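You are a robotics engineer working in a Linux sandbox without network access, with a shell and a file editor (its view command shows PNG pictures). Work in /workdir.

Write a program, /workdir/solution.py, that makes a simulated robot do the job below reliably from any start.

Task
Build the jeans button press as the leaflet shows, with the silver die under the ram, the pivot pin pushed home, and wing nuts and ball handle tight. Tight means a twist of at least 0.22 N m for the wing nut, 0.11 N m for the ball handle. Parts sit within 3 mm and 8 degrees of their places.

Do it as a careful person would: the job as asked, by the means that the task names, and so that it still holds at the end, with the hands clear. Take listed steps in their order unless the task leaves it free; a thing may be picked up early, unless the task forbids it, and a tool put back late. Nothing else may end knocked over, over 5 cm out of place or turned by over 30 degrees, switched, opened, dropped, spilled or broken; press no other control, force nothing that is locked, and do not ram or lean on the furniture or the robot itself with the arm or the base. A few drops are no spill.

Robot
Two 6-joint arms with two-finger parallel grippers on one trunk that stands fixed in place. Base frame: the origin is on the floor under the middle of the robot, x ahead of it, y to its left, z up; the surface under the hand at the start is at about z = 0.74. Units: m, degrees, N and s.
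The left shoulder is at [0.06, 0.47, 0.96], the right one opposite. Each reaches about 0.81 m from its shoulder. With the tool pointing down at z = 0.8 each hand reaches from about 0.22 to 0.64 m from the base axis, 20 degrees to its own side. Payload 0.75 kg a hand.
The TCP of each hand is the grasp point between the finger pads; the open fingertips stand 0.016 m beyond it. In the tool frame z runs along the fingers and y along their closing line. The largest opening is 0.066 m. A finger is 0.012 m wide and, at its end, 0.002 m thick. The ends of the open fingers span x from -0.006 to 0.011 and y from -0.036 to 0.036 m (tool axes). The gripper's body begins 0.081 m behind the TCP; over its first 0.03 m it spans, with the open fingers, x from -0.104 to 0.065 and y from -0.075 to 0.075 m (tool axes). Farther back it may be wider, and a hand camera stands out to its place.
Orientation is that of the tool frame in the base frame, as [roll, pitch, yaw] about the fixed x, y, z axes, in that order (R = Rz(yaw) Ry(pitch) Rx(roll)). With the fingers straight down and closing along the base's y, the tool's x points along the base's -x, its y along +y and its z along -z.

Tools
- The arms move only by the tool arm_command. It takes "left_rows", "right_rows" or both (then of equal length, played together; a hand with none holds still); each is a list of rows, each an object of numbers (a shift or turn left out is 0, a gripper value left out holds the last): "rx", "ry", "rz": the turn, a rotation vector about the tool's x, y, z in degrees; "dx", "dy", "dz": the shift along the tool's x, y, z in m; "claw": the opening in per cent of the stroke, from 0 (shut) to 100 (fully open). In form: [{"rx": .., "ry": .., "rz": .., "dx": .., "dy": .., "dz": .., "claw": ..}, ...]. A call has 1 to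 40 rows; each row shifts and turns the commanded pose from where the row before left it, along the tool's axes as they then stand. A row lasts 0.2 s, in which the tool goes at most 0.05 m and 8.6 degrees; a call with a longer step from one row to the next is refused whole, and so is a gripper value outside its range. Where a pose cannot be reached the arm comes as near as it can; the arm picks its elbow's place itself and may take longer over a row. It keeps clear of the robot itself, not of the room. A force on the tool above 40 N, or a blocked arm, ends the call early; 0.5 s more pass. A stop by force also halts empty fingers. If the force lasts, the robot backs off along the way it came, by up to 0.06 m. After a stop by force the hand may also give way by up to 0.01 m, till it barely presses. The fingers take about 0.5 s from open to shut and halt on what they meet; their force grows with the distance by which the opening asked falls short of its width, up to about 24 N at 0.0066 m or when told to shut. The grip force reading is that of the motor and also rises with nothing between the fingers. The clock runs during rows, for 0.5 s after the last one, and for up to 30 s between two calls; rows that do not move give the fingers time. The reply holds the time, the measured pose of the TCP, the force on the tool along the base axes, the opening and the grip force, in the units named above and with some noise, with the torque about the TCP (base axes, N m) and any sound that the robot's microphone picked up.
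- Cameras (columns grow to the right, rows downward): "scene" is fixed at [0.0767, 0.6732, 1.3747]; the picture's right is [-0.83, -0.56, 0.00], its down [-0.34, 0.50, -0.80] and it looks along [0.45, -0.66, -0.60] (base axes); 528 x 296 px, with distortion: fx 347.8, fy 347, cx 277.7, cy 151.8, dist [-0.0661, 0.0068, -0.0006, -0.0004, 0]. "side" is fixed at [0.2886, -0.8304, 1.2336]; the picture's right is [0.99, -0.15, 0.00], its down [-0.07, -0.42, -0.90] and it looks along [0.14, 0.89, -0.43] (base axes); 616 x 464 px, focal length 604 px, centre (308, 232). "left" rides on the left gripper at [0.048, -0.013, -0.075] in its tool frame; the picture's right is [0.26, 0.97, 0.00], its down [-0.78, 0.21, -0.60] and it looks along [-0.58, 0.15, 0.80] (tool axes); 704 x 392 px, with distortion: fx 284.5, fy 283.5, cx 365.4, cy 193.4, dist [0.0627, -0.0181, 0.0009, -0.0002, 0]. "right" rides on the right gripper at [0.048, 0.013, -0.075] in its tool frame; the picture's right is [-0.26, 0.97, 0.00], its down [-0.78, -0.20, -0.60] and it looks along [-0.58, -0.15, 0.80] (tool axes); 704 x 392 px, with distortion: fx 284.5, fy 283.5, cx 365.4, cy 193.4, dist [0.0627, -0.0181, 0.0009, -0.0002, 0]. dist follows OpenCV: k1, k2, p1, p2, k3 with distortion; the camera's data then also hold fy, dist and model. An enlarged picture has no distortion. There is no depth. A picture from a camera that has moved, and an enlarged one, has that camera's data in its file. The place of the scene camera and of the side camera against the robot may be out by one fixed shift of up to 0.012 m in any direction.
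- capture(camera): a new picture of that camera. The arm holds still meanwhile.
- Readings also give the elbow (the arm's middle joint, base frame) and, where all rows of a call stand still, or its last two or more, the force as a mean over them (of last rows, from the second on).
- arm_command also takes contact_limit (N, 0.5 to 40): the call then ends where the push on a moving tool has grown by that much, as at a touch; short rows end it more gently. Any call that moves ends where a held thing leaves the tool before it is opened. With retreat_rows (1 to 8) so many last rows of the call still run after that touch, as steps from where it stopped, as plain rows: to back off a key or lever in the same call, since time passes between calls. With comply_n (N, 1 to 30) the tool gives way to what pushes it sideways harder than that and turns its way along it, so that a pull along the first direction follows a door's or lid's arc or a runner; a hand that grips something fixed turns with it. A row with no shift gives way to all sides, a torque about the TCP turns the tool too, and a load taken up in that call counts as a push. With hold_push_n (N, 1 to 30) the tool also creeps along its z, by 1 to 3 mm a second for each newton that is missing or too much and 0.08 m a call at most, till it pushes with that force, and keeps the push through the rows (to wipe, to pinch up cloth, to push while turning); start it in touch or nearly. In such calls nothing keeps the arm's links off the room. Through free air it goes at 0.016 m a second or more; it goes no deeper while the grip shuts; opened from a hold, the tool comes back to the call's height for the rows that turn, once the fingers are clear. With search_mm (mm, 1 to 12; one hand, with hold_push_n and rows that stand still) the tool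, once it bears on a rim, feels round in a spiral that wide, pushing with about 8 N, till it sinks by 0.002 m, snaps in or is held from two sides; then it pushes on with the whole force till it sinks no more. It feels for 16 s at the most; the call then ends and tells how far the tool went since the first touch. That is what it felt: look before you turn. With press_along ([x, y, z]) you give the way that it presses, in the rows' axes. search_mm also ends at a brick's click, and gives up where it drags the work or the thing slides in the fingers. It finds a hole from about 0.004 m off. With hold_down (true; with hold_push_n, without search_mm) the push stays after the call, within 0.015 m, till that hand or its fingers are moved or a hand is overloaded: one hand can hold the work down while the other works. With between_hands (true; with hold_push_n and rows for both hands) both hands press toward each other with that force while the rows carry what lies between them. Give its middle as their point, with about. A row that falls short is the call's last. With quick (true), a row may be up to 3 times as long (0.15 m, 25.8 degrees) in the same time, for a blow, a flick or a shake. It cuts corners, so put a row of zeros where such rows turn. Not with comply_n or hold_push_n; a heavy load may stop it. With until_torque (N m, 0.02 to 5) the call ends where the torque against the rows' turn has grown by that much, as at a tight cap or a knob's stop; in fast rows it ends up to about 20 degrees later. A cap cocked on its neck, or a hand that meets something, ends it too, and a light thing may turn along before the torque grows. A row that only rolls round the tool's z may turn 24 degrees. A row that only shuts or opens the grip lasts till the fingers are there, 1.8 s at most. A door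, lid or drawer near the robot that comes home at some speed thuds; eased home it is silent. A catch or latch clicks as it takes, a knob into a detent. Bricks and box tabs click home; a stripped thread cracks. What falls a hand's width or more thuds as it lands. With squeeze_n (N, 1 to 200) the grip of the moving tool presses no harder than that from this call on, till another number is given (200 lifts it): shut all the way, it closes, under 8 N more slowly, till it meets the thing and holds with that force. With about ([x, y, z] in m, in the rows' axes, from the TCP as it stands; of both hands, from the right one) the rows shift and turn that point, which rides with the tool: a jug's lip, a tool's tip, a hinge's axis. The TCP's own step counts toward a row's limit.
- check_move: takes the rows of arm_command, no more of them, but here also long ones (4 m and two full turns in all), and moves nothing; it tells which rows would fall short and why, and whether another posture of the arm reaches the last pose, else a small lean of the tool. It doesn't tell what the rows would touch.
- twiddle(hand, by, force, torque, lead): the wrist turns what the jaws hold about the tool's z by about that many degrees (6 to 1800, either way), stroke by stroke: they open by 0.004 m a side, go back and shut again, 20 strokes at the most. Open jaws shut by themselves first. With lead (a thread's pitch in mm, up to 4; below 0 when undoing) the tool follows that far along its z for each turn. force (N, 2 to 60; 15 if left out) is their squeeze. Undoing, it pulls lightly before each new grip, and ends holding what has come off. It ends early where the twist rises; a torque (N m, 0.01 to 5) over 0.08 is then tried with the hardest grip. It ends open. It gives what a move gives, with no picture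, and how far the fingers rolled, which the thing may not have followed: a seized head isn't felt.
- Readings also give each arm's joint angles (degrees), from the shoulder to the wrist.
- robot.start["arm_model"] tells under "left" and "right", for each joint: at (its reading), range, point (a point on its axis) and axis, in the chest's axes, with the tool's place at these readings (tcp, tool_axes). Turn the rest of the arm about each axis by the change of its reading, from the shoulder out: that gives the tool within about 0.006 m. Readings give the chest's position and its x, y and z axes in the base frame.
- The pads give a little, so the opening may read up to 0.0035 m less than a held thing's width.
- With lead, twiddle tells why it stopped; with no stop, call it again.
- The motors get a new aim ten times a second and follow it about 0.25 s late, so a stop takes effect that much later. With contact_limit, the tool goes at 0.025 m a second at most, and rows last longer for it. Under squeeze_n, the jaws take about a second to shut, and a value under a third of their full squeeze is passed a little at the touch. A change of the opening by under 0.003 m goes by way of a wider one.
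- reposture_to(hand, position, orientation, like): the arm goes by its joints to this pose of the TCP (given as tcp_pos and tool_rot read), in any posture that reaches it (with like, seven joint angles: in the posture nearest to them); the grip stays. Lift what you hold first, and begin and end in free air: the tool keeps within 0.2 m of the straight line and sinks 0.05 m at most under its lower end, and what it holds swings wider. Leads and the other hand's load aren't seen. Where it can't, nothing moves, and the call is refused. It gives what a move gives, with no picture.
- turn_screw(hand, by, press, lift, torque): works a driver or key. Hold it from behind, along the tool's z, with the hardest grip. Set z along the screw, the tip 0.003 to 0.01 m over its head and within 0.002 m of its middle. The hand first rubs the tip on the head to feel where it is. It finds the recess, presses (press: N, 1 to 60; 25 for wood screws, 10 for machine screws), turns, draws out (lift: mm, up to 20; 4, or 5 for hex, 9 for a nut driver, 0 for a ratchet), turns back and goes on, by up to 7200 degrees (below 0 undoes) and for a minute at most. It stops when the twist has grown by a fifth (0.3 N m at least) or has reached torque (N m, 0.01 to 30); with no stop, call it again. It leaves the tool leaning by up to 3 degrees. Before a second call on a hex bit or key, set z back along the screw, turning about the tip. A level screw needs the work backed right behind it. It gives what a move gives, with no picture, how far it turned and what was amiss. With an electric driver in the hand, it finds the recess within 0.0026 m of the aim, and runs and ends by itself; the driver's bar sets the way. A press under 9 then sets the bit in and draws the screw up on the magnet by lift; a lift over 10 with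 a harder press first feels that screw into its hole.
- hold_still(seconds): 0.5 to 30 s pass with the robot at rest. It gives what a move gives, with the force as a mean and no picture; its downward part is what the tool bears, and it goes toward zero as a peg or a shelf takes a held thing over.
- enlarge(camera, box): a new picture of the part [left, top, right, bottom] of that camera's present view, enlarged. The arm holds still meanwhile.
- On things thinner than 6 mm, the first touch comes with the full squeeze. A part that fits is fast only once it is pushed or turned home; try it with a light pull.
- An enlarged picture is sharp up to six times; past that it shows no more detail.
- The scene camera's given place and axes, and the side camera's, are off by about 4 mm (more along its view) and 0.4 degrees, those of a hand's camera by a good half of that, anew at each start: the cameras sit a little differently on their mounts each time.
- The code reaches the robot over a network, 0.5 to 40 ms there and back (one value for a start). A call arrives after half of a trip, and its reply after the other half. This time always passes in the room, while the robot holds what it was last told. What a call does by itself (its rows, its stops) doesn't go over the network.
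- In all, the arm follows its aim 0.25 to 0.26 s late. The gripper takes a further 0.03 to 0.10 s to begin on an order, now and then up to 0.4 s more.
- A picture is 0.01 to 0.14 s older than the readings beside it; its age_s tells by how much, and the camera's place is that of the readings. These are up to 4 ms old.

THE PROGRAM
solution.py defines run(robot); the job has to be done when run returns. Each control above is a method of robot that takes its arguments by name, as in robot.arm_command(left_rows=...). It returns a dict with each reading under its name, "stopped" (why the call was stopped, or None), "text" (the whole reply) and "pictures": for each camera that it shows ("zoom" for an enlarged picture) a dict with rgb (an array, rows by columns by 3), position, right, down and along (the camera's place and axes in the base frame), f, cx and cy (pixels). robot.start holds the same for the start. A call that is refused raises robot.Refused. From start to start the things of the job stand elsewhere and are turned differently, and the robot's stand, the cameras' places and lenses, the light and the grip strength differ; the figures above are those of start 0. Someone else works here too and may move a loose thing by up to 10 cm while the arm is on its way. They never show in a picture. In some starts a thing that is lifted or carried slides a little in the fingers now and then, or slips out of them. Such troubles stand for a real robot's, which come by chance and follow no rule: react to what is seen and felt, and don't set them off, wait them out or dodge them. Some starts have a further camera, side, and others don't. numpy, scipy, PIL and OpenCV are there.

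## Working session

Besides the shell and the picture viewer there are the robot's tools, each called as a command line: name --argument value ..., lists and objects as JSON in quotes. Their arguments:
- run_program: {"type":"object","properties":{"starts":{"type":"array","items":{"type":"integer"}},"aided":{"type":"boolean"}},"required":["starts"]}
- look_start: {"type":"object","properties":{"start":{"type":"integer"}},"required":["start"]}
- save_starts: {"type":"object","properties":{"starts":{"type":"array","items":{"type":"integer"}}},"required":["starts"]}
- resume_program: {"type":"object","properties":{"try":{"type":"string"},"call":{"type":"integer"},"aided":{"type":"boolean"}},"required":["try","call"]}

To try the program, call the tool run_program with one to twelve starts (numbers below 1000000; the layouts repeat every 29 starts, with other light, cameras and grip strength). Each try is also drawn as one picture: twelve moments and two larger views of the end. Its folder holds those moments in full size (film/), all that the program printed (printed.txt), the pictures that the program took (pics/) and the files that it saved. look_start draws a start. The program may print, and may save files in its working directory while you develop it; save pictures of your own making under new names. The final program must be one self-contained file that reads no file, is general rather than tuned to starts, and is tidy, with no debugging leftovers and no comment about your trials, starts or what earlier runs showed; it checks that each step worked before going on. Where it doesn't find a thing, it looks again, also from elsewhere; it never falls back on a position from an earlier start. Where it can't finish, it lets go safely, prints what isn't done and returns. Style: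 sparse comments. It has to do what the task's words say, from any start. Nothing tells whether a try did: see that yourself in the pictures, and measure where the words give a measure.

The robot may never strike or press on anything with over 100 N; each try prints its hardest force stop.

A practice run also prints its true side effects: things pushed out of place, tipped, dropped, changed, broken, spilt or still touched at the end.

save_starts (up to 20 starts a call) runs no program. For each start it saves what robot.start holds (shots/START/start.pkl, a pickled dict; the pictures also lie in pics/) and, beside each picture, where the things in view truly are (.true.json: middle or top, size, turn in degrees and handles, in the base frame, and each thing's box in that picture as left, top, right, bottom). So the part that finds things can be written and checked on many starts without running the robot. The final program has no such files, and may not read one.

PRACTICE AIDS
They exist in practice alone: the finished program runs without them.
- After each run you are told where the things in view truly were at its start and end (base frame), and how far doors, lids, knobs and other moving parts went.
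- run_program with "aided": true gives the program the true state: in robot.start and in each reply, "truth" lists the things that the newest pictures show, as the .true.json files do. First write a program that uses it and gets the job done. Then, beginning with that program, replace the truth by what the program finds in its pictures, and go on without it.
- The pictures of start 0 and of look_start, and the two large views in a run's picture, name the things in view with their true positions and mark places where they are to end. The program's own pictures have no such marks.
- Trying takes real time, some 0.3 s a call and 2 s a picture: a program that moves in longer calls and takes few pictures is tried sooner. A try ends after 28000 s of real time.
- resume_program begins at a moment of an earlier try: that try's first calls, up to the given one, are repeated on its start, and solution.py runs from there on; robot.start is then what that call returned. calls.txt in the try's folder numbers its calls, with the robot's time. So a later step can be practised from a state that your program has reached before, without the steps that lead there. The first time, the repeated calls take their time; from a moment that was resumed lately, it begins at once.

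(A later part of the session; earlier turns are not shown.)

```bash
cd /workdir && cat src/kin.py src/cam.py src/arm.py
```

```text
import functools
import itertools
import math

import numpy as np
import cv2
from scipy.spatial import ConvexHull, cKDTree
from scipy.spatial.transform import Rotation

UP = np.array([0.0, 0.0, 1.0])
DEG = math.pi / 180
BOARD_Z, TABLE_Z, GRID = 0.746, 0.740, 0.02
STROKE = 0.066


def unit(v):
    v = np.asarray(v, float)
    return v / max(np.linalg.norm(v), 1e-12)


def rot(v):
    return cv2.Rodrigues(np.asarray(v, float))[0]


def rotvec(R):
    return Rotation.from_matrix(R).as_rotvec()


def rot_y(a):
    c, s = math.cos(a), math.sin(a)
    return np.array([[c, 0, s], [0, 1, 0], [-s, 0, c]])


def rot_z(a):
    c, s = math.cos(a), math.sin(a)
    return np.array([[c, -s, 0], [s, c, 0], [0, 0, 1]])


def pose(R=None, p=(0, 0, 0)):
    T = np.eye(4)
    if R is not None:
        T[:3, :3] = R
    T[:3, 3] = p
    return T


def inv(T):
    return pose(T[:3, :3].T, -T[:3, :3].T @ T[:3, 3])


def apply(T, P):
    return np.asarray(P, float) @ T[:3, :3].T + T[:3, 3]


def shifted(T, d):
    return pose(T[:3, :3], T[:3, 3] + np.asarray(d, float))


def at(T, x, y, z, R=None):
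    return T @ pose(R, np.array([x, y, z]) / 1000)


def wrap(a):
    return (a + math.pi) % (2 * math.pi) - math.pi


def tool_axes(yaw, tilt, roll=0.0):
    """Fingers down, leaning by tilt so that they point toward yaw."""
    return rot_z(yaw) @ rot_y(math.pi - tilt) @ rot_z(roll)


def angle_between(A, B):
    return math.acos(max(-1.0, min(1.0, (np.sum(A[:3, :3] * B[:3, :3]) - 1) / 2)))


def between(A, B, share):
    return pose(A[:3, :3] @ rot(rotvec(A[:3, :3].T @ B[:3, :3]) * share), A[:3, 3] + (B[:3, 3] - A[:3, 3]) * share)


def turned(T, centre, turn):
    R = rot(turn)
    return pose(R, centre - R @ centre) @ T


def matched(T, other):
    """T, spun about its own z to be as like the other pose as it can."""
    M = T[:3, :3].T @ other[:3, :3]
    return T @ pose(rot_z(math.atan2(M[1, 0] - M[0, 1], M[0, 0] + M[1, 1])))


class Chain:
    UPPER, FORE, HAND, CRANK = 0.3059, 0.300, 0.1997, 11.31 * DEG
    LOW = np.radians([-150, -95, 11.31, -172, -103, -173])
    HIGH = np.radians([150, 70, 170, 172, 124, 173])

    def __init__(self, shoulder):
        self.shoulder = np.asarray(shoulder, float)

    def frames(self, q):
        A = rot_z(q[0])
        elbow = self.shoulder + A @ rot_y(q[1] + self.CRANK)[:, 2] * self.UPPER
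        F = A @ rot_y(q[1] + q[2])
        wrist = elbow + F[:, 2] * self.FORE
        G = F @ rot_z(q[3])
        R = G @ rot_y(q[4]) @ rot_z(q[5])
        axes = np.array([UP, A[:, 1], A[:, 1], F[:, 2], G[:, 1], R[:, 2]])
        points = np.array([self.shoulder, self.shoulder, elbow, wrist, wrist, wrist])
        return pose(R, wrist + R[:, 2] * self.HAND), axes, points

    def fk(self, q):
        return self.frames(q)[0]

    def solve(self, T, near=None):
        """Elbow-up joint angles for one pose or many, and the wrist's distance from the shoulder."""
        w = T[..., :3, 3] - T[..., :3, 2] * self.HAND - self.shoulder
        stretch = np.linalg.norm(w, axis=-1)
        a, b, d = self.UPPER, self.FORE, np.clip(stretch, 0.1, 0.605)
        lean = np.arctan2(np.hypot(w[..., 0], w[..., 1]), w[..., 2])
        q0 = np.arctan2(w[..., 1], w[..., 0])
        q1 = lean - np.arccos((a * a + d * d - b * b) / (2 * a * d)) - self.CRANK
        q2 = np.pi - np.arccos((a * a + b * b - d * d) / (2 * a * b)) + self.CRANK
        c0, s0, c, s = (f(q)[..., None] for q in (q0, q1 + q2) for f in (np.cos, np.sin))
        out, side, up = c0 * T[..., 0, :3] + s0 * T[..., 1, :3], c0 * T[..., 1, :3] - s0 * T[..., 0, :3], T[..., 2, :3]
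        under, along = c * out - s * up, s * out + c * up
        q3, q5 = np.arctan2(side[..., 2], under[..., 2]), np.arctan2(along[..., 1], -along[..., 0])
        q4 = np.arccos(np.clip(along[..., 2], -1, 1))
        flip = np.abs(q3 * 0.75 if near is None else wrap(q3 - near[3])) > np.pi / 2
        return np.stack([q0, q1, q2, wrap(q3 + np.pi * flip), q4 * (1 - 2 * flip), wrap(q5 + np.pi * flip)], -1), stretch


class View:
    """A picture with its lens; T takes camera coordinates to the world."""

    def __init__(self, pic):
        self.rgb = np.asarray(pic['rgb'])
        self.h, self.w = self.rgb.shape[:2]
        self.f = np.array([pic['f'], pic.get('fy', pic['f'])], float)
        self.c = np.array([pic['cx'], pic['cy']], float) - 0.5
        self.dist = np.array(pic.get('dist', [0] * 5), float)
        u, _, vt = np.linalg.svd(np.column_stack([pic['right'], pic['down'], pic['along']]))
        self.told = pose(u @ vt, pic['position'])
        self.T = self.told.copy()
        self.blockers = []
        self._blurred = {}

    def blurred(self, sigma):
        sigma = round(2 ** (round(2 * math.log2(sigma)) / 2), 2)
        if sigma not in self._blurred:
            self._blurred[sigma] = cv2.GaussianBlur(self.rgb.astype(np.float32), (0, 0), sigma)
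        return self._blurred[sigma]

    def _warp(self, n):
        k1, k2, p1, p2, k3 = self.dist
        x, y = n[..., 0], n[..., 1]
        r = np.minimum(x * x + y * y, 2.6)
        g = 1 + r * (k1 + r * (k2 + r * k3))
        return np.stack([x * g + 2 * p1 * x * y + p2 * (r + 2 * x * x),
                         y * g + p1 * (r + 2 * y * y) + 2 * p2 * x * y], -1)

    def pixels(self, C):
        n = C[..., :2] / np.maximum(C[..., 2:], 1e-4)
        return (self._warp(n) if self.dist.any() else n) * self.f + self.c

    def project(self, P):
        return self.pixels((np.asarray(P, float) - self.T[:3, 3]) @ self.T[:3, :3])

    def normalised(self, px):
        d = (np.asarray(px, float) - self.c) / self.f
        n = d
        for _ in range(8 if self.dist.any() else 0):
            n = n + d - self._warp(n)
        return np.concatenate([n, np.ones_like(n[..., :1])], -1)

    def on_level(self, px, z):
        d = self.normalised(px) @ self.T[:3, :3].T
        return self.T[:3, 3] + d * ((z - self.T[2, 3]) / np.minimum(d[..., 2:], -1e-6))

    def inside(self, px, margin=0):
        return ((px[..., 0] >= margin) & (px[..., 0] <= self.w - 1 - margin)
                & (px[..., 1] >= margin) & (px[..., 1] <= self.h - 1 - margin))


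def sample(img, px):
    px = np.asarray(px, np.float32)
    flat = px.reshape(-1, 2)
    pad = -len(flat) % 256
    flat = np.concatenate([flat, np.zeros((pad, 2), np.float32)]).reshape(-1, 256, 2)
    if not len(flat):
        return np.zeros(px.shape[:-1] + img.shape[2:], img.dtype)
    out = cv2.remap(img, flat, None, cv2.INTER_LINEAR, borderMode=cv2.BORDER_REPLICATE)
    out = out.reshape((-1,) + img.shape[2:])
    return out[:len(out) - pad].reshape(px.shape[:-1] + img.shape[2:])


def grid_marks(view, sigma=1.0):
    """Points on thin pale lines over an even grey ground, and the lines' directions."""
    col = cv2.GaussianBlur(view.rgb.astype(np.float32), (0, 0), sigma)
    g = np.log(col.mean(2) + 8)
    xx, yy = cv2.Sobel(g, -1, 2, 0, ksize=3) / 4, cv2.Sobel(g, -1, 0, 2, ksize=3) / 4
    xy = cv2.Sobel(g, -1, 1, 1, ksize=3) / 4
    strength = np.hypot((xx - yy) / 2, xy) - (xx + yy) / 2
    a, b = cv2.GaussianBlur((yy - xx) / 2, (0, 0), 2), cv2.GaussianBlur(-xy, (0, 0), 2)
    v, u = np.nonzero((strength > 0.008) & (np.hypot(a, b) > 0.0018))
    angle = np.arctan2(b[v, u], a[v, u]) / 2
    n = np.column_stack([np.cos(angle), np.sin(angle)])
    p = np.column_stack([u, v]).astype(float)
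    lo, mid, hi = sample(strength, p - n), strength[v, u], sample(strength, p + n)
    keep = (mid > lo) & (mid >= hi) & view.inside(p, 5)
    p, n = p[keep], n[keep]
    p = p + n * (0.5 * (lo - hi) / np.minimum(lo - 2 * mid + hi, -1e-9))[keep, None]
    one, two, top = sample(col, p - 3.5 * sigma * n), sample(col, p + 3.5 * sigma * n), sample(col, p)
    level = one.mean(1) + 5
    keep = ((np.abs(one - two).max(1) < 0.1 * level) & (np.ptp(one, axis=1) < 0.42 * level)
            & (one[:, 0] < 1.17 * one[:, 2]) & (level > 35) & (level < 215) & (top.mean(1) < 1.6 * level))
    return p[keep], np.column_stack([-n[keep, 1], n[keep, 0]])


def level_by_grid(view, p, t, R):
    """Turns R till the marks' directions run along the world's x and y."""
    n = np.cross(view.normalised(p), view.normalised(p + t))
    n /= np.linalg.norm(n, axis=1, keepdims=True)
    for width in (0.2, 0.14, 0.1, 0.07, 0.05, 0.04, 0.03, 0.03):
        m = n @ R.T
        axis = (np.abs(m[:, 1]) < np.abs(m[:, 0])).astype(int)
        r = m[np.arange(len(m)), axis]
        J = np.cross(m, np.eye(3)[axis])
        w = 1 / (1 + (r / width) ** 2) ** 2
        R = rot(-np.linalg.solve((J.T * w) @ J + 0.5 * np.eye(3), J.T @ (w * r))) @ R
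    return R, 1 - axis, np.abs(r) < 0.09


def grid_residuals(T, rays, across, focal):
    """Distance in pixels of each mark from the nearest grid line, and its change with the pose."""
    d = rays @ T[:3, :3].T
    hit = T[:3, 3] + d * ((BOARD_Z - T[2, 3]) / np.minimum(d[:, 2:], -1e-3))
    i = np.arange(len(d))
    line = np.round(hit[i, across] / GRID) * GRID
    foot = hit.copy()
    foot[i, across] = line
    arm = foot - T[:3, 3]
    n = np.cross(arm, np.eye(3)[1 - across])
    n /= np.linalg.norm(n, axis=1, keepdims=True)
    dist = np.linalg.norm(arm, axis=1)
    e = d / np.linalg.norm(d, axis=1, keepdims=True)
    r = focal * np.sum(n * e, 1)
    J = focal * np.hstack([n / dist[:, None], np.cross(e, n)])
    spacing = focal * GRID * np.abs(n[i, across]) / dist
    return r, J, spacing


def nudge(T, x):
    return pose(rot(x[3:]) @ T[:3, :3], T[:3, 3] + x[:3])


def fit_grid(view, T, spread=0.1):
    """The camera's pose over the board's grid, up to whole squares, and its information matrix."""
    p, t = grid_marks(view)
    ray = view.normalised(p) @ T[:3, :3].T
    keep = ray[:, 2] < -0.35 * np.linalg.norm(ray, axis=1)
    p, t = p[keep], t[keep]
    if len(p) < 200:
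        return None
    R, across, good = level_by_grid(view, p, t, T[:3, :3])
    rays, across = view.normalised(p[good]), across[good]
    if min(np.sum(across == 0), np.sum(across == 1)) < 60:
        return None
    d = rays @ R.T
    slope = d[:, :2] / -d[:, 2:]
    centre = np.median(slope, 0)
    weight = np.exp(-np.sum((slope - centre) ** 2, 1) / (2 * (0.07 / (T[2, 3] - BOARD_Z)) ** 2))
    heights = (T[2, 3] - BOARD_Z) * np.exp(np.linspace(-spread, spread, 41))
    sums = [np.exp(2j * np.pi / GRID * np.outer(heights, slope[across == k, k])) @ weight[across == k] for k in (0, 1)]
    best = np.argmax(np.abs(sums[0]) + np.abs(sums[1]))
    place = np.array([-np.angle(sums[k][best]) * GRID / (2 * np.pi) for k in (0, 1)])
    T = pose(R, [*place, BOARD_Z + heights[best]])
    apart = np.linalg.norm(slope - centre, axis=1) * heights[best]
    for radius, width in ((0.06, 0.2), (0.08, 0.15), (0.12, 0.12), (0.18, 0.1), (0.3, 0.06), (0.5, 0.04), (0.5, 0.03)):
        r, J, spacing = grid_residuals(T, rays, across, view.f[0])
        scale = np.maximum(width * spacing, 0.4) if radius < 0.3 else np.clip(width * spacing, 0.4, 1.0)
        w = (spacing > 6) / (1 + (r / scale) ** 2) ** 2 / (1 + (apart / radius) ** 6)
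        H = (J.T * w) @ J
        T = nudge(T, -np.linalg.solve(H + np.diag([1e3] * 3 + [3e3] * 3), J.T @ (w * r)))
    r, J, spacing = grid_residuals(T, rays, across, view.f[0])
    near = (np.abs(r) < 0.8) & (spacing > 6)
    if min(np.sum(near & (across == k)) for k in (0, 1)) < 60 or near.sum() < 0.55 * np.sum(spacing > 6):
        return None
    return T, H


MASS = {'frame': (0.55, (0.009, 0, 0.055)), 'ram': (0.1, (0, 0, 0.05)), 'lever': (0.12, (0.01, 0, 0.01))}


class Halted(Exception):
    """A move was ended early by the robot."""


def weights(across, tilt, way=UP, along=None, twist=None):
    """Weights for a shift and a turn that matter from so many mm and degrees on, across and along a way."""
    A, W = np.outer(way, way), np.zeros((6, 6))
    W[:3, :3] = ((np.eye(3) - A) / across + A / (along or across)) * 1000
    W[3:, 3:] = ((np.eye(3) - np.outer(UP, UP)) / tilt + np.outer(UP, UP) / (twist or tilt)) / DEG
    return W


class Arm:
    """One arm: its calibration against the board, and moves that allow for the joints' friction.

    The world's frame is the board's: its top is at BOARD_Z and its grid lines lie at multiples of GRID.
    """

    STICK = np.radians([0.2, 0.28, 0.35, 0.45, 0.35, 0.45])
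    SPREAD = np.r_[np.full(6, 1.6 * DEG), np.full(3, 0.5 * DEG), np.full(3, 0.003), 0.1, 0.1, 0.005]

    def __init__(self, robot, side):
        self.robot, self.side = robot, side
        self.sign = 1 if side == 'left' else -1
        start = robot.start
        self.chain = Chain(np.round(np.add(start['arm_model'][side]['point'][1], start['chest position']), 3))
        self.take(start)
        self.aim = self.told
        self.lens = inv(self.told) @ View(start['pictures'][side]).told
        self.bias, self.errors = np.zeros(6), np.zeros(15)
        self.sightings = []
        self.calibrated = False
        self.learnt = np.zeros((2, 6))
        self.held = self.hold = None
        self.in_step = self.parked = False

    def take(self, reply):
        side = self.side
        self.told = pose(Rotation.from_euler('xyz', reply[side + '_tool_rot'], degrees=True).as_matrix(), reply[side + '_tcp_pos'])
        q = np.radians(np.delete(reply[side + '_joint angles'], 2)) * [-self.sign, 1, 1, -self.sign, 1, -self.sign]
        T, axes, points = self.chain.frames(q)
        J = np.vstack([np.cross(axes, T[:3, 3] - points).T * 14, axes.T, np.eye(6)])
        miss = np.r_[(self.told[:3, 3] - T[:3, 3]) * 14, rotvec(self.told[:3, :3] @ T[:3, :3].T), np.zeros(6)]
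        self.q = q + np.linalg.lstsq(J, miss, rcond=None)[0]
        self.width = reply[side + '_gripper_width']
        self.torque = np.array(reply[side + '_ft_torque'])

    def fk(self, q, errors=None):
        e = self.errors if errors is None else errors
        return shifted(self.chain.fk(q + e[:6]), e[12:])

    def solve(self, T, near=None):
        """Joint readings for one pose or many, the stretch of the arm, and how far the joints are from their limits."""
        q, stretch = self.chain.solve(pose(None, -self.errors[12:]) @ T, near)
        q = q - self.errors[:6]
        return q, stretch, np.minimum(q - Chain.LOW, Chain.HIGH - q).min(-1)

    def ik(self, T, near=None, reach=0.6):
        q, stretch, spare = self.solve(T, near)
        return q if 0.15 < stretch < reach and spare > 0 else None

    @property
    def heavy(self):
        return bool(self.held) and self.held[0].kind == 'frame'

    @property
    def tool(self):
        return self.fk(self.q)

    def camera(self, q, told, errors=None):
        e = self.errors if errors is None else errors
        return self.fk(q, e) @ pose(rot(e[6:9]), e[9:12]) @ inv(self.chain.fk(q)) @ nudge(told, -self.bias)

    def eye(self, tool):
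        return tool @ pose(rot(self.errors[6:9]), self.errors[9:12]) @ self.lens

    def facing(self, point, distance, yaw, slant, spin=0.0):
        """The tool's pose at which its camera sees the point above the fingers, looking toward yaw."""
        ray = rot_z(yaw) @ [math.sin(slant), 0, -math.cos(slant)]
        right = rot(ray * spin) @ rot_z(yaw)[:, 1]
        R = np.column_stack([right, np.cross(ray, right), ray]) @ rot([-0.38, 0, 0])
        return pose(R, point - ray * distance) @ inv(self.eye(np.eye(4)))

    def _seen(self, picture):
        view = View(picture)
        view.arm, view.q = self, self.q
        view.fingers = fingers(round(self.width * 1000))
        return self.locate(view)

    def locate(self, view):
        view.T = self.camera(view.q, view.told)
        view.tool = view.T @ inv(self.eye(np.eye(4)))
        view.blockers = [(view.fingers, view.tool, 0.0005)]
        return view

    def look(self):
        return self._seen(self.robot.capture(camera=self.side)['pictures'][self.side])

    def zoom(self, points, border=0.008):
        """An enlarged picture of these points, or None if they are out of view."""
        whole = View(self.robot.start['pictures'][self.side])
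        whole.T = self.eye(self.tool)
        px = whole.project(points)
        if not whole.inside(px).any():
            return None
        size = np.array([whole.w, whole.h])
        rim = border * whole.f[0] / np.linalg.norm(np.mean(points, 0) - whole.T[:3, 3])
        low, high = np.maximum(px.min(0) - rim, 0), np.minimum(px.max(0) + rim, size)
        half = size / 2 * np.clip(np.max((high - low) / size), 1 / 5, 1)
        centre = np.clip((low + high) / 2, half, size - half)
        return self.enlarged([*(centre - half), *(centre + half)])

    def enlarged(self, box):
        return self._seen(self.robot.enlarge(camera=self.side, box=[float(v) for v in box])['pictures']['zoom'])

    def _misses(self, sighting, errors):
        q, told, T, _ = sighting
        C = self.camera(q, told, errors)
        return np.r_[T[:3, 3] - C[:3, 3], rotvec(T[:3, :3] @ C[:3, :3].T)]

    def _solve(self, rounds, blur=0.0):
        """Fits the arm's errors to the sightings; blur is the further doubt about their place along the board."""
        slopes = [np.column_stack([self._misses(s, self.errors) - self._misses(s, self.errors + d * 1e-5) for d in np.eye(15)]) * 1e5
                  for s in self.sightings]
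        for gate in rounds:
            H, pull = np.diag(self.SPREAD ** -2), -self.errors / self.SPREAD ** 2
            for sighting, J in zip(self.sightings, slopes):
                miss = self._misses(sighting, self.errors)
                miss[:2] = (miss[:2] + GRID / 2) % GRID - GRID / 2
                W = np.linalg.inv(sighting[3] + np.diag([blur ** 2] * 2 + [0] * 4))
                W = W / (1 + miss @ W @ miss / gate)
                H, pull = H + J.T @ W @ J, pull + J.T @ W @ miss
            self.errors = self.errors + np.linalg.solve(H, pull)

    def sight(self, view):
        """Notes where the board's grid puts the camera of this picture."""
        found = fit_grid(view, view.T, 0.03 if self.calibrated else 0.1)
        if found is not None:
            noise = 6 * np.linalg.inv(found[1] + np.eye(6)) + np.diag([0.0003] * 3 + [0.06 * DEG] * 3) ** 2
            self.sightings.append((view.q, view.told, found[0], noise))
        return found is not None

    def calibrate(self):
        if not self.calibrated:
            self._solve((1e5, 1e3, 100, 30), blur=1.0)
            phases = [np.exp(2j * np.pi / GRID * self._misses(s, self.errors)[:2]) for s in self.sightings]
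            self.errors[12:14] += np.angle(np.sum(phases, 0)) * GRID / (2 * np.pi)
            self._solve((30, 30), blur=0.003)
            self._solve((100, 30, 30))
            self.calibrated = True
        self._solve((30, 30))

    def gauge_lens(self, views):
        """Takes the camera's place on the hand, and the bias of its readings, from pictures made at rest."""
        due = [self.chain.fk(view.q) @ self.lens for view in views]
        A = np.vstack([np.hstack([T[:3, :3], np.eye(3)]) for T in due] + [0.3 * np.eye(6)])
        misses = [np.column_stack([view.told[:3, 3] - T[:3, 3], rotvec(view.told[:3, :3] @ T[:3, :3].T)]) for view, T in zip(views, due)]
        x = np.linalg.lstsq(A, np.vstack(misses + [np.zeros((6, 2))]), rcond=None)[0]
        self.lens, self.bias = self.lens @ pose(rot(x[:3, 1]), x[:3, 0]), x[3:].T.ravel()

    def turned_to(self, limb, R, near):
        """The joint angles with this waist, shoulder and elbow at which the tool's axes are R, or None."""
        T = self.fk(np.r_[limb, 0, 0, 0])
        return self.ik(pose(R, T[:3, 3] + (R[:, 2] - T[:3, 2]) * Chain.HAND), near, 0.605)

    def toil(self, q, held):
        """The shoulder's load as a share of what it is sure to lift."""
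        return -self.band(q, held)[0, 1] / (4.55 * DEG) + self.learnt[0, 1] / (4.55 * DEG)

    def band(self, q, held=None):
        """How far the aim must lead each joint to turn it backward and forward."""
        T, axes, points = self.chain.frames(q)
        out = np.cross(axes[1], UP)
        elbow, wrist, tip = (np.array([points[2], points[3], T[:3, 3]]) - points[0]) @ out
        weight = 4.7 * elbow + 5.5 * (wrist - elbow) + 1.3 * (tip - wrist)
        sag = np.zeros(6)
        if held or self.held:
            kind, G = held or (self.held[0].kind, self.held[1])
            mass, centre = MASS.get(kind, (0.02, (0, 0, 0)))
            sag = np.sum(np.cross(apply(T @ G, centre) - points, UP * 9.8 * mass) * axes, 1)
        edges = np.radians([[-0.13, -weight, -0.55, 0, -0.25, -0.1], [0.13, 0.45 - 0.35 * weight, -0.05, 0, 0.05, 0.1]])
        return edges + sag / [[1e9, 74, 170, 32, 75, 15], [1e9, 210, 280, 32, 75, 15]] + self.learnt

    def _order(self, aim):
        """Gives the motors these angles; for short ways only."""
        self.aim = self.chain.fk(aim)
        like = np.insert(np.degrees(aim) * [-self.sign, 1, 1, -self.sign, 1, -self.sign], 2, 0)
        self._check(self.robot.reposture_to(
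            hand=self.side, position=self.aim[:3, 3].tolist(), like=like.tolist(),
            orientation=Rotation.from_matrix(self.aim[:3, :3]).as_euler('xyz', degrees=True).tolist()))
        self.in_step = True

    def resync(self):
        self._order(self.q + self.band(self.q).mean(0))

    def _check(self, reply):
        self.take(reply)
        if reply['stopped']:
            self.aim, self.in_step = self.chain.fk(self.q + self.band(self.q).mean(0)), False
            raise Halted(reply['stopped'])

    def _send(self, rows, **options):
        for first in range(0, len(rows), 40):
            self._check(self.robot.arm_command(**{self.side + '_rows': rows[first:first + 40]}, **options))

    def _rows_to(self, q):
        return self._rows_toward(self.chain.fk(q))

    def _rows_toward(self, goal):
        start, rows = self.aim, []
        count = 1 + int(max(np.linalg.norm(goal[:3, 3] - start[:3, 3]) / 0.048, angle_between(start, goal) / (8.4 * DEG)))
        for k in range(count):
            T = between(start, goal, (k + 1) / count)
            step = inv(self.aim) @ T
            rows.append(dict(zip(('dx', 'dy', 'dz', 'rx', 'ry', 'rz'), np.r_[step[:3, 3], np.degrees(rotvec(step[:3, :3]))].tolist())))
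            self.aim = T
        return rows

    def drive(self, path, pace=0.03, free=True, rest=False, opening=None, corners=False, **options):
        """Follows joint waypoints at pace m a row. In free air the friction is learnt; rest takes the strain off at the end."""
        first = last = self.q
        way, rows = np.full(6, 0.5), []
        for goal in path:
            A, B = self.chain.fk(last), self.chain.fk(goal)
            turn = max(angle_between(A, B), np.abs(goal - last).max() * 0.7)
            count = 1 + int(max(np.linalg.norm(B[:3, 3] - A[:3, 3]) / pace, turn / min(7.5 * DEG, pace * 5)))
            before, way = way, np.where(np.abs(goal - last) > 0.02 * DEG, goal > last, way)
            for k in range(0 if corners or before[1] == 0.5 else 1, count + 1):
                q = last + (goal - last) * k / count
                low, high = self.band(q)
                rows += self._rows_to(q + low + (high - low) * way)
            first, last = last, goal
        rows += [{}]
        if rest:
            rows += self._rows_to(last + (low + high) / 2)
        if opening is not None:
            rows[0]['claw'] = min(100.0, 100 * opening / STROKE)
        self._send(rows, **options)
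        if free:
            self._learn(first, last, way, 0.3 if rest else 0.6)

    def _learn(self, first, goal, way, gain):
        T, axes, points = self.chain.frames(self.q)
        short = goal - self.q
        short[:3] = np.linalg.solve(np.cross(axes, T[:3, 3] - points)[:3].T, self.chain.fk(goal)[:3, 3] - T[:3, 3])
        short = np.clip(short, -0.8 * DEG, 0.8 * DEG)
        self.learnt[:, 3:] += 0.12 * short[3:] * (abs(goal[4]) > 0.4)
        for j in range(3):
            if way[j] != 0.5:
                self.learnt[int(way[j]), j] += short[j] * gain * (1 if abs(goal[j] - first[j]) > 0.2 * DEG else 0.5)

    def line(self, T, start=None, q=None):
        """Joint waypoints of a straight way to T, or None."""
        start, q = (self.tool, self.q) if start is None else (start, q)
        count = 1 + int(max(np.linalg.norm(T[:3, 3] - start[:3, 3]) / 0.012, angle_between(start, T) / (6 * DEG)))
        path = []
        for k in range(count):
            before, q = q, self.ik(between(start, T, (k + 1) / count), q)
            if q is None or np.abs(q - before).max() > 0.6:
                return None
            path.append(q)
        return path

    def slide(self, T, **options):
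        path = self.line(T)
        if path is None:
            raise Halted('out of reach')
        self.drive(path, **options)

    def levers(self, point):
        """How a point of the tool shifts and turns with each joint."""
        T, axes, points = self.chain.frames(self.q)
        return np.vstack([np.cross(axes, apply(T, point) - points).T, axes.T])

    def step(self, change, free=True, keep=0.5):
        """Turns the joints a little; keep is the share of their last shortfall that is still pushed for."""
        before, (low, high) = self.q, self.band(self.q)
        aim, sign = self.chain.solve(self.aim, before)[0], np.sign(change) * (np.abs(change) > 0.02 * DEG)
        edge = np.where(sign > 0, high, low)
        lead = change + keep * sign * np.maximum(sign * (aim - before - edge), 0)
        aim = np.where(sign == 0, aim, before + edge + lead)
        self._order(aim)
        left = (lead - self.q + before) * sign
        moved = (self.q - before) * sign > 0.4 * self.STICK
        gain = free * np.where(moved, 0.35, 0.3 * (left > 1.3 * self.STICK)) * np.abs(sign)
        self.learnt[(sign > 0).astype(int), np.arange(6)] += gain * sign * np.clip(left, -0.6 * DEG, 0.6 * DEG)

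    def nudge(self, shift, turn, point, weights, free=True, keep=0.5):
        """Shifts and turns the tool a little about a point, with the joints whose sticking matters least."""
        A, wanted = weights @ self.levers(point), weights @ np.r_[shift, turn]
        lag = self.chain.solve(self.aim, self.q)[0] - self.q
        low, high = self.band(self.q)
        options = []
        for moving in itertools.product((0, 1), (0, 1), (0, 1), (0, 1), (0, 1), (1,)):
            B = A * moving
            change = np.linalg.solve(B.T @ B + np.eye(6) / (3 * DEG) ** 2, B.T @ wanted)
            slack = np.maximum(np.where(change > 0, high - lag, lag - low), 0)
            doubt = (0.3 * self.STICK) ** 2 + (0.12 * slack) ** 2 + (self.heavy and change[1] < 0) * np.eye(6)[1]
            options.append((np.sum((B @ change - wanted) ** 2) + np.sum(B * B, 0) @ doubt, change))
        self.step(min(options[1:], key=lambda option: option[0])[1], free, keep)

    def miss(self, T, point):
        """The shift of a point of the tool, and the turn, that would bring it to T."""
        now = self.tool
        return apply(T, point) - apply(now, point), rotvec(T[:3, :3] @ now[:3, :3].T)

    def settle(self, T, within=0.001, point=(0.003, 0, 0.012), tries=8):
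        """Corrects till the given point of the tool is that near its place in T."""
        for _ in range(tries):
            shift, turn = self.miss(T, point)
            if np.linalg.norm(shift) < within:
                return True
            self.nudge(shift * min(1, 0.008 / np.linalg.norm(shift)), turn, point, weights(0.5, 0.8))
        return False

    def jaws(self, opening, squeeze=200):
        self._send([{'claw': min(100.0, 100 * opening / STROKE)}], squeeze_n=squeeze)
```

```bash
cd /workdir && cat src/job.py src/devlog.py exp/aided.py exp/e13.py
```

```text
PARK = (0.24, 0.52, 1.05)


class Seat:
    """Where a part belongs on its target (mm), how deep it goes past the rim, and how far off it still finds its way in."""

    def __init__(self, kind, target, place, depth, capture, short=0.0, lead=(0, 0, 0), R=None):
        self.kind, self.target, self.local = kind, target, at(np.eye(4), *place, R)
        self.depth, self.capture, self.short, self.lead = depth / 1000, capture / 1000, short / 1000, np.divide(lead, 1000)
        self.twist = {'frame': 0.4, 'lever': 1.0}.get(kind, 6) * DEG
        self.slant = {'frame': 1.0, 'ram': 1.2, 'lever': 1.5, 'pin': 1.5}.get(kind, 2.5) * DEG
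        self.sure = 0.0025
        self.part = None

    @property
    def P(self):
        return self.target.T @ self.local

    @property
    def way(self):
        return -self.P[:3, 2]

    def station(self, judge=lambda stance, space: 0.0):
        spins = 1 if SPINS.get(self.kind) == 1 else 24
        return Station(shifted(self.P, -self.way * self.short), -self.way * (self.depth - self.short + 0.012), spins, 0.003, seat=judge)


class Builder:
    def __init__(self, robot):
        self.robot = robot
        self.arms = [Arm(robot, side) for side in ('left', 'right')]
        self.scene = scene = Scene()
        base, frame, lever = scene.base, scene.frame, scene.parts[10]
        self.seats = (
            [Seat('frame', base, (5, 13, 20), 19, 1.3)]
            + [Seat('washer', base, (x, 13, 29.9), 9.1, 1.6, 4.5) for x in (-80, 90)]
            + [Seat('wing nut', base, (x, 13, 31.9), 7.1, 1.4, 5) for x in (-80, 90)]
            + [Seat('silver die', frame, (-30, 0, 0.5), 9.4, 1.2), Seat('brass die', base, (-45, -35, 10.6), 9.4, 1.2),
               Seat('black die', base, (15, -35, 10.6), 9.4, 1.2), Seat('spring', frame, (-30.2, 0, 109), 6, 1.8),
               Seat('ram', frame, (-30.2, 0, 60.3), 74, 1.8), Seat('lever', frame, (-40.2, 0, 148.2), 21.8, 0.9, lead=(68, 0, 0)),
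               Seat('pin', frame, (28, 17.6, 158.2), 31, 1.4, R=rot([math.pi / 2, 0, 0])), Seat('ball', lever, (-72, 0, 7.7), 8.3, 1.4, 6)])

    def space(self, arm, *but):
        return Space(self.scene, arm, self.scene.points(*but))

    def go(self, arm, q):
        part, G = arm.held or (None, None)
        space = self.space(arm, part)
        if not arm.in_step:
            arm.resync()
        path = arm.heavy and space.carry(arm.q, q, arm.hold, G) or space.route(arm.q, q, arm.width, part and (part.shape, G))
        if path is None:
            stash(noway=(arm.side, arm.q, q, arm.width, part and (part.kind, G)), errors=arm.errors, parts=[(p.kind, p.T) for p in self.scene.things(part)])
            raise Setback('no free way')
        note('go', arm.side, len(path), np.degrees(q))
        arm.parked = False
        arm.drive(path, pace=0.025 if part else 0.04, corners=len(path) < 12)
        if np.abs(arm.q - q).max() > 4 * DEG:
            note('  MISS', (arm.tool[:3, 3] - arm.fk(q)[:3, 3]) * 1e3, np.degrees(arm.q - q))

    def parking(self, arm):
        return arm.ik(pose(tool_axes(0.3 * arm.sign, 0), np.multiply(PARK, (1, arm.sign, 1))))

    def use(self, arm):
        for other in self.arms:
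            if other is not arm and not other.parked:
                self.go(other, self.parking(other))
                other.parked = True

    def blockers(self, part, eye, T):
        found, ray = [], apply(T, part.shape.middle) - eye
        for other in self.scene.things(part):
            share = np.clip((other.centre - eye) @ ray / (ray @ ray), 0, 1)
            if np.linalg.norm(other.centre - eye - share * ray) < other.shape.radius + part.shape.radius:
                found.append((other.shape, other.T, -0.0002))
        return found

    def refit(self, part, views, prior, reach=0.004, **options):
        views = [view for view in views if view]
        T, share, count = fit_shape(views, part.shape, part.T, prior, reach, self.blockers(part, views[0].T[:3, 3], part.T), **options)
        pivot = options.get('pivot', part.shape.middle)
        note('  fit', part.kind, (apply(T, pivot) - apply(part.T, pivot)) * 1e3, np.degrees(rotvec(T[:3, :3] @ part.T[:3, :3].T)), share, count)
        stash(kind=part.kind, T0=part.T, T=T, views=[(v.T, v.n) for v in views])
        return T, share, count

    def widest(self, arm, poses, least, *but):
        """The widest useful opening that is free at these poses."""
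        space = self.space(arm, *but)
        need = min([0.004] + [space.gap(T, least) - 0.0003 for T in poses])
        for opening in np.minimum(least + np.array([0.014, 0.009, 0.004]), STROKE):
            if min(space.gap(T, opening) for T in poses) > need:
                return opening
        return least

    def pick(self, part, stance):
        hold, arm = stance.hold, stance.hold.arm
        self.use(arm)
        self.go(arm, stance.q_entry)
        opening = self.widest(arm, [between(stance.T, stance.entry, k / 2) for k in range(3)], stance.opening, part)
        arm.jaws(opening)
        offset = inv(part.T) @ stance.P
        view = arm.zoom(apply(part.T, part.shape.corners))
        part.T, share, count = self.refit(part, [view], leeway((3, 3, 0.4), (0.3, 0.3, 8)))
        if share < 0.45:
            raise Setback('the %s is not where it was' % part.kind)
        if part.kind not in SPINS:
            part.T = matched(part.T, stance.P @ inv(offset))
        P = part.T @ offset
        T = P @ inv(hold.G)
        self.reach(arm, T, hold.entry)
        arm.jaws(0)
        note('  width', arm.width * 1e3, 'of', hold.width * 1e3, 'off', apply(inv(T), arm.tool[:3, 3]) * 1e3)
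        if not hold.width - 0.005 < arm.width < hold.width + 0.003:
            raise Setback('missed the ' + part.kind)
        lying = part.T if part.kind == 'lever' else matched(part.T, P)
        slip = apply(inv(arm.tool) @ lying, hold.centre) - apply(hold.G, hold.centre)
        arm.held, arm.hold = (part, shifted(hold.G, slip * (1, 0, 1))), hold
        if arm.heavy:
            arm.drive([arm.turned_to(arm.q[:3] - (0, 0, k * 0.02), arm.tool[:3, :3], arm.q) for k in range(1, 6)], free=False)
        else:
            arm.slide(shifted(arm.tool, stance.rise), pace=0.008)
        self.gauge(arm)

    def reach(self, arm, T, entry):
        """Brings the open fingers round a part."""
        for back, pace in ((entry - 0.014, 0.012), (0.014, 0.008), (0.002, 0.005)):
            arm.slide(shifted(T, -T[:3, 2] * back), pace=pace)
            note('   reach', apply(inv(shifted(T, -T[:3, 2] * back)), arm.tool[:3, 3]) * 1e3)
            if back > 0.01 and not arm.settle(shifted(T, -T[:3, 2] * back), 0.0035):
                raise Setback('something is in the way')
        arm.settle(T)

    def gauge(self, arm):
        """Measures how the part sits in the fingers."""
        (part, G), centre = arm.held, arm.hold.centre
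        view = arm.zoom(apply(arm.tool @ G, part.shape.corners), 0.008)
        axes, blockers = view.tool[:3, :3], self.blockers(part, view.T[:3, 3], view.tool @ G)
        prior = leeway((1, 0.3, 0.7), (1, 1.5, 1), axes)
        if len(edge_points(view, part.shape, view.tool @ G, blockers, 260)[0]) < 0.7 * len(edge_points(view, part.shape, view.tool @ G, (), 260)[0]):
            note('  gauge: hidden')
            return

        def tried(pivot, x, z):
            start = shifted(turned(view.tool @ G, apply(view.tool @ G, centre), axes[:, 1] * pivot * DEG), axes @ (x, 0, z) / 1000)
            T, share, _ = fit_shape([view], part.shape, start, prior, 0.003, blockers, pivot=centre)
            return share - 0.008 * abs(pivot) ** 0.8 - 0.01 * math.hypot(x, z), share, T

        fits = [tried(pivot, 0, 0) for pivot in (0, -8, 8)]
        if max(fit[1] for fit in fits) < 0.6:
            fits += [tried(*start) for start in itertools.product(range(-36, 37, 9), (-5, 0, 5), (-5, 0, 5, 10))]
        _, share, part.T = max(fits, key=lambda fit: fit[0])
        T0 = view.tool @ G
        note('  gauge', part.kind, (apply(part.T, centre) - apply(T0, centre)) @ axes * 1e3, np.degrees(rotvec(part.T[:3, :3] @ T0[:3, :3].T)) @ axes, share, len(fits))
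        stash(kind=part.kind, T0=T0, T=part.T, views=[(view.T, view.n)])
        if share < 0.35:
            raise Setback('the %s cannot be made out in the fingers' % part.kind)
        arm.held = part, inv(view.tool) @ part.T

    def aim(self, arm, target, point):
        """Measures where the press and the target on it lie as this arm sees them."""
        views = [view for view in (arm.look(), arm.zoom([point], 0.03)) if view]
        base, held = self.scene.base, [(arm.held[0].shape, views[0].tool @ arm.held[1], 0.0005)] if arm.held else []
        built = [base] + [part for part in self.scene.parts if part.built]
        shape, pivot = joined([(part.shape, inv(base.T) @ part.T) for part in built]), apply(inv(base.T), point)
        T = fit_shape(views[:1], shape, base.T, leeway((3, 3, 0.7), (0.2, 0.2, 2)), 0.007, held, 500, pivot)[0]
        T, share, count = fit_shape(views, shape, T, leeway((1, 1, 0.7), (0.2, 0.2, 1)), 0.0015, held, 500, pivot)
        change = T @ inv(base.T)
        note('  aim', (apply(change, point) - point) * 1e3, np.degrees(rotvec(change[:3, :3])), share, count)
        for part in built:
            part.T = change @ part.T
        others = held + [(part.shape, part.T, -0.0002) for part in built if part is not target]
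        pivot = apply(inv(target.T), point)
        T, share, count = fit_shape(views, target.shape, target.T, leeway(0.4, (0.15, 0.15, 0.4)), 0.001, others, 500, pivot)
        note('  aim', target.kind, (apply(T, pivot) - point) * 1e3, np.degrees(rotvec(T[:3, :3] @ target.T[:3, :3].T)), share, count)
        stash(kind=target.kind, T0=target.T, T=T, views=[(v.T, v.n) for v in views])
        target.T = T

    def hover(self, arm, T, way):
        """Brings the tool to a little before T, so that it comes on from there."""
        gap = (T[:3, 3] - arm.tool[:3, 3]) @ way
        if arm.heavy:
            if gap < 0.008:
                arm.drive([arm.turned_to(arm.q[:3] - (0, 0, (0.013 - gap) / Chain.FORE), arm.tool[:3, :3], arm.q)])
            return
        if gap < 0.011:
            arm.slide(shifted(arm.tool, way * (gap - 0.016)), pace=0.006)
        arm.slide(shifted(T, -way * 0.009), pace=0.004)

    def probe(self, arm, seat, P):
        """Feeds the held part toward P, its pose at the rim; returns whether it went in, and where it met the rim."""
        way, G = seat.way, arm.held[1]
        T, point = P @ inv(G), apply(G, seat.lead)
        self.hover(arm, T, way)
        side = np.linalg.svd([way])[2][1:]
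        stalls, fixes, met, trace = 0, 0, None, []
        for _ in range(45):
            shift, turn = arm.miss(T, point)
            swing = arm.levers(point)[:3, 1]
            line = unit(swing) if unit(swing) @ way > 0.8 else way
            gap = shift @ way
            aside = shift - line * gap / (line @ way)
            trace.append('%.1f/%.1f' % (np.linalg.norm(aside) * 1e3, gap * 1e3))
            if stalls < 3 and (gap > -0.001 or met is None):
                met = way * gap - shift
            if gap < -seat.sure or stalls > 8:
                break
            askew = abs(turn @ way) > seat.twist or np.linalg.norm(turn - way * (turn @ way)) > seat.slant
            care = weights(0.3, 0.5 * seat.slant / DEG, line, 2.5, 0.6 * seat.twist / DEG)
            if gap > 0.0015 and fixes < 14 and (askew or np.linalg.norm(aside) > 0.0006 + 0.1 * max(gap - 0.004, 0)):
                arm.nudge(aside + line * min(gap - 0.004, 0), turn, point, care)
                fixes += 1
                trace[-1] += 'T'
                continue
            push = np.eye(6)[1] * 0.0018 / np.linalg.norm(swing)
            if stalls > 2:
                sway = 0.002 * np.array([math.cos(2.4 * stalls), math.sin(2.4 * stalls)]) @ side + shift - way * gap
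                J = arm.levers(point)[:3] * (1, line is way, line is way, 1, 1, 0)
                change = J.T @ np.linalg.solve(J @ J.T + 1e-3 * np.eye(3), sway + way * 0.0018 * (line is way))
                arm.step(change + push * (line is not way), False)
                trace[-1] += 'W'
            elif line is way:
                arm.nudge(aside * (gap > 0) + way * 0.0018, turn * (gap > 0), point, care, gap > 0.003)
            else:
                arm.step(push, gap > 0.003)
            gain = gap - arm.miss(T, point)[0] @ way
            stalls = stalls + 1 if stalls > 2 or (gap < 0.0025 and gain < 0.0004) else 0
        note('  probe', ' '.join(trace), 'met', met * 1e3, 'turn', np.degrees(turn))
        return gap < -seat.sure, met

    def feed(self, arm, seat):
        """Feeds the held part in past the rim, trying nearby places till it goes in; returns its pose when home."""
        way = seat.way
        side = np.linalg.svd([way])[2][1:]
        spots = np.stack(np.meshgrid(*[np.arange(-12, 13) * 0.0003] * 2), -1).reshape(-1, 2)
        chance = (1 + np.sum(spots ** 2, 1) / 0.001 ** 2) ** -2.5

        def caught(at):
            return np.exp(-(np.linalg.norm(spots - at, axis=-1) / seat.capture) ** 4)

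        for attempt in range(8):
            self.gauge(arm)
            self.aim(arm, seat.target, apply(seat.P, seat.lead) - way * seat.depth)
            P = seat.P if SPINS.get(seat.kind) == 1 else matched(seat.P, arm.tool @ arm.held[1])
            offset = spots[np.argmax(caught(spots[:, None]) @ chance)] @ side
            inside, met = self.probe(arm, seat, shifted(P, offset - way * seat.depth))
            if inside:
                return shifted(P, (offset + met) / 2)
            chance *= 1 - 0.8 * caught(side @ (offset + met))
            self.hover(arm, shifted(P, -way * (seat.depth + 0.004)) @ inv(arm.held[1]), way)
        raise Setback('the %s does not go in' % seat.kind)

    def press(self, arm, P, way, lead=(0, 0, 0), beyond=0.0015):
        """Moves the held part on toward P till it is there or stuck; returns how far it is short."""
        T, point, stalls, trace = P @ inv(arm.held[1]), apply(arm.held[1], lead), 0, []
        for _ in range(45):
            shift, turn = arm.miss(T, point)
            gap = shift @ way
            trace.append('%.1f/%.1f' % (np.linalg.norm(shift - way * gap) * 1e3, gap * 1e3))
            if gap < 0.0005 - beyond or stalls > 2 - (gap < 0.0015):
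                break
            arm.nudge(0.5 * (shift - way * gap) + way * np.clip(0.6 * gap, 0.0018, 0.005), 0.5 * turn, point, weights(0.5, 1, way, 0.7, 2), False, 0.75)
            stalls = stalls + 1 if gap - arm.miss(T, point)[0] @ way < 0.0004 else 0
        note('  press', ' '.join(trace), 'turn', np.degrees(turn))
        return gap

    def release(self, arm, opening):
        part, G = arm.held
        T = arm.tool
        part.T, arm.held = T @ G, None
        arm.jaws(opening)
        note('  let go', (arm.tool[:3, 3] - T[:3, 3]) * 1e3)
        arm.slide(shifted(T, -T[:3, 2] * arm.hold.entry), pace=0.012)

    def put_down(self, part, stance):
        hold, arm = stance.hold, stance.hold.arm
        self.go(arm, stance.q_over)
        self.gauge(arm)
        G = arm.held[1]
        P = stance.P if part.kind in SPINS else matched(stance.P, arm.tool @ G)
        self.hover(arm, P @ inv(G), -UP)
        self.press(arm, P, -UP, hold.centre, 0.001)
        self.release(arm, stance.opening)
        part.T = P
        part.T = self.refit(part, [arm.zoom(apply(P, part.shape.corners))], leeway((3, 3, 0.4), (0.3, 0.3, 8)))[0]

    def fetch(self, part, seat, judge=lambda stance, space: 0.0):
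        """Brings the part to just before its seat; returns the stance there."""
        for _ in range(5):
            pick, put, last = plan_transfer(self.scene, self.arms, part, seat.station(judge))
            self.pick(part, pick)
            if last:
                break
            self.put_down(part, put)
        self.go(put.hold.arm, put.q_over)
        return put

    def insert(self, part, seat):
        put = self.fetch(part, seat)
        arm = put.hold.arm
        P = self.feed(arm, seat)
        self.press(arm, shifted(P, -seat.way * seat.short), seat.way, seat.lead, 0 if seat.short else 0.0015)
        self.release(arm, put.opening)
        part.T = matched(seat.P, P) if part.kind not in SPINS else seat.P
        part.T, share, count = self.refit(part, [arm.zoom(apply(part.T, part.shape.corners), 0.01)], leeway(1, 1), 0.003)
        part.built = True
        tell(part.kind)


import pickle as _pk, time as _tm, traceback as _tb
_LOG = []


def note(*a):
    _LOG.append(f'[{ROBOT.n}] ' + ' '.join(np.array2string(x, precision=1, suppress_small=True, max_line_width=200) if isinstance(x, np.ndarray) else f'{x:.3g}' if isinstance(x, float) else str(x) for x in a))


_STASH = []


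def stash(**k):
    _STASH.append(dict(k, n=ROBOT.n))


_seen0 = Arm._seen
def _seen1(self, picture):
    v = _seen0(self, picture); v.n = ROBOT.n
    return v
Arm._seen = _seen1

NAMES = {'press base': 'base', 'press frame': 'frame', 'button die': 'silver die', 'rivet die': 'brass die', 'eyelet die': 'black die', 'return spring': 'spring', 'press ram': 'ram', 'press lever': 'lever', 'pivot pin': 'pin', 'ball handle': 'ball', 'washer': 'washer', 'wing nut': 'wing nut'}


def tell(*kinds):
    """true places relative to the base, in the frame's axes (mm)"""
    b = ROBOT.known.get('press base')
    if not b: return
    for t in ROBOT.truth or []:
        if NAMES.get(t['name']) in kinds:
            d = (np.array(t['centre']) - b['centre']) * 1e3
            d = rot_z(-np.radians(b['yaw'])) @ d - (5, 13, 1)
            note('   TRUE', NAMES[t['name']], d, 'yaw', t['yaw'] - b['yaw'], 'tilt', t.get('tilt'), '| base', np.array(b['centre']) * 1e3, b['yaw'])


def checkpoint(b, name):
    S = dict(n=ROBOT.n, arms=[{k: v for k, v in a.__dict__.items() if k not in ('robot', 'chain', 'held', 'hold')} for a in b.arms],
             held=[a.held and (b.scene.parts.index(a.held[0]), a.held[1], (a.hold.kind, a.hold.grip, a.hold.pitch, a.hold.flip)) for a in b.arms],
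             parts=[{k: v for k, v in p.__dict__.items() if k != 'shape'} for p in [b.scene.board, b.scene.holders, b.scene.base] + b.scene.parts],
             start=ROBOT.start0, known=ROBOT.known)
    _pk.dump(S, open(f'state_{name}.pkl', 'wb')); note('checkpoint', name)


def restore(robot, path):
    S = _pk.load(open(path, 'rb')); now = robot.start
    robot.start = robot.start0 = S['start']; robot.known = S['known']; robot.n = S['n']
    b = Builder(robot)
    for a, d, h in zip(b.arms, S['arms'], S['held']):
        a.__dict__.update(d); a.held = h and (b.scene.parts[h[0]], h[1]); a.hold = h and Hold(a, *h[2])
    for p, d in zip([b.scene.board, b.scene.holders, b.scene.base] + b.scene.parts, S['parts']): p.__dict__.update(d)
    return b


class Logged:
    def __init__(self, robot):
        self._r = robot; self.start = self.start0 = robot.start; self.Refused = robot.Refused; self.log = []; self.n = 0
        self.log.append((0, 'start', {}, self._slim(robot.start))); self.truth = robot.start.get('truth'); self.clock = 0
        self.known = {t['name']: t for t in self.truth or []}; self.all = list(self.truth or []); self.last = None
    def _slim(self, r):
        o = {k: v for k, v in r.items() if k != 'pictures'}
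        o['pictures'] = {k: {a: b for a, b in p.items() if a != 'rgb'} for k, p in r.get('pictures', {}).items()}
        return o
    def __getattr__(self, name):
        f = getattr(self._r, name)
        def call(**kw):
            r = f(**kw)
            self.n += 1
            self.log.append((self.n, name, kw, self._slim(r)))
            if 'truth' in r and r.get('pictures'):
                self.truth = r['truth']; self.known.update({t['name']: t for t in self.truth}); self.all += self.truth
            self.clock = r.get('clock', self.clock)
            if 'left_force' in r: self.last = r
            extra = [l for l in r['text'].split('\n') if l and not l.startswith(('clock', 'left_', 'right_', 'chest', 'left j', 'right j', 'truth'))] if 'clock' in r else []
            if extra or r.get('stopped'): note('   >>', name, r.get('stopped'), ' | '.join(extra)[:400])
            return r
        return call
    def save(self):
        _pk.dump(self.log, open('log.pkl', 'wb')); _pk.dump(_STASH, open('stash.pkl', 'wb')); open('notes.txt', 'w').write('\n'.join(_LOG) + '\n')


def run(robot):
    global ROBOT
    ROBOT = Logged(robot)
    try: main(ROBOT)
    except Exception: note(_tb.format_exc()); print(_tb.format_exc()[-600:])
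    finally:
        note('cpu', _tm.process_time(), 'clock', ROBOT.clock); ROBOT.save()


def survey_pose(arm, x, y, spin):
    point = np.array([x, y, BOARD_Z])
    for slant, yaw, distance in itertools.product((12, 20, 28, 36, 44), (0, 15, 30), (0.31, 0.35, 0.39)):
        T = arm.facing(point, distance, -yaw * DEG * arm.sign, slant * DEG, spin * DEG * arm.sign)
        q = arm.ik(T, reach=0.58)
        if q is not None and T[2, 3] > 0.97:
            return q


def setup(robot):
    b = Builder(robot); sc = b.scene
    for arm in b.arms:
        arm.resync()
        arm.drive([b.parking(arm)]); arm.parked = True
    c = np.array(robot.known['press base']['centre'])
    cw = np.array([round((c[0] + .013) / .02) * .02 - .013, round(c[1] / .02) * .02, BOARD_Z]); off = (cw - c) * (1, 1, 0)
    seen_views = []
    for arm in b.arms:
        views = []
        for x, y, spin in [(-.14, .22, 0), (.1, .2, 0), (.0, .0, 0), (-.14, 0, 0), (-.08, .05, 100), (-.03, .15, -110)]:
            q = survey_pose(arm, c[0] + x, c[1] + y * arm.sign, spin)
            if q is None: continue
            arm.drive([q], pace=0.045, rest=True)
            views += [arm.look(), arm.enlarged([176, 0, 528, 196])]
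        arm.drive([b.parking(arm)], pace=0.045)
        for v in views: arm.sight(v)
        arm.gauge_lens(views); arm.calibrate()
        views = [arm.locate(v) for v in views[1::2]]
        best = max((fit_shape(views, SHAPES['base'], pose(rot_z(-np.pi / 2), cw + [i * .02, j * .02, 0]), leeway([5, 5, 3], [.1, .1, 3]), 0.003, count=150)[1], i, j) for i in (-1, 0, 1) for j in (-1, 0, 1))
        arm.errors[12:14] -= np.array(best[1:]) * .02
        seen_views += [arm.locate(v) for v in views]
        note(arm.side, len(arm.sightings), best, np.degrees(arm.errors[:6]), arm.errors[9:] * 1e3)
    sc.base.T = pose(rot_z(-np.pi / 2), cw); sc.board.T = sc.holders.T = pose(None, cw + (.003, 0, 0))
    seen = []
    for t in robot.all[::-1]:
        k = NAMES.get(t['name'])
        if not k or k == 'base' or any(u['name'] == t['name'] and np.linalg.norm(np.subtract(u['centre'], t['centre'])) < .01 for u in seen): continue
        seen.append(t)
        p = [p for p in sc.parts if p.kind == k and p.T is None][0]
        way = min(RESTS[k], key=lambda w: abs(max(np.abs(w)) - t['tilt'])) if k != 'pin' else (90, 0)
        p.T = sc.rest(k, way, np.radians(t['yaw']), t['centre'] + off)
        if k == 'washer': p.T[2, 3] += .008
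        if k == 'frame' and t['tilt']: p.T = fit_shape(seen_views, p.shape, shifted(p.T, (0, 0, t['centre'][2] - p.centre[2])), leeway((2, 2, 2), (4, 4, 2)), .008, count=400)[0]
    for a in (1, 3):
        if all(p.T is not None for p in sc.parts[a:a + 2]): sc.parts[a:a + 2] = sorted(sc.parts[a:a + 2], key=lambda p: -p.T[1, 3])
    note('missing', [p.kind for p in sc.parts if p.T is None])
    return b


def main(robot):
    b = setup(robot); sc = b.scene
    checkpoint(b, 'survey')
    y = round(robot.known['press base']['centre'][1], 2)
    order = [0, 1, 2] if y in (-0.02, 0.08) else [0, 5, 6, 7, 8, 9, 10]
    for k in order:
        note('=====', sc.parts[k].kind)
        b.insert(sc.parts[k], b.seats[k])
        checkpoint(b, str(k))
```

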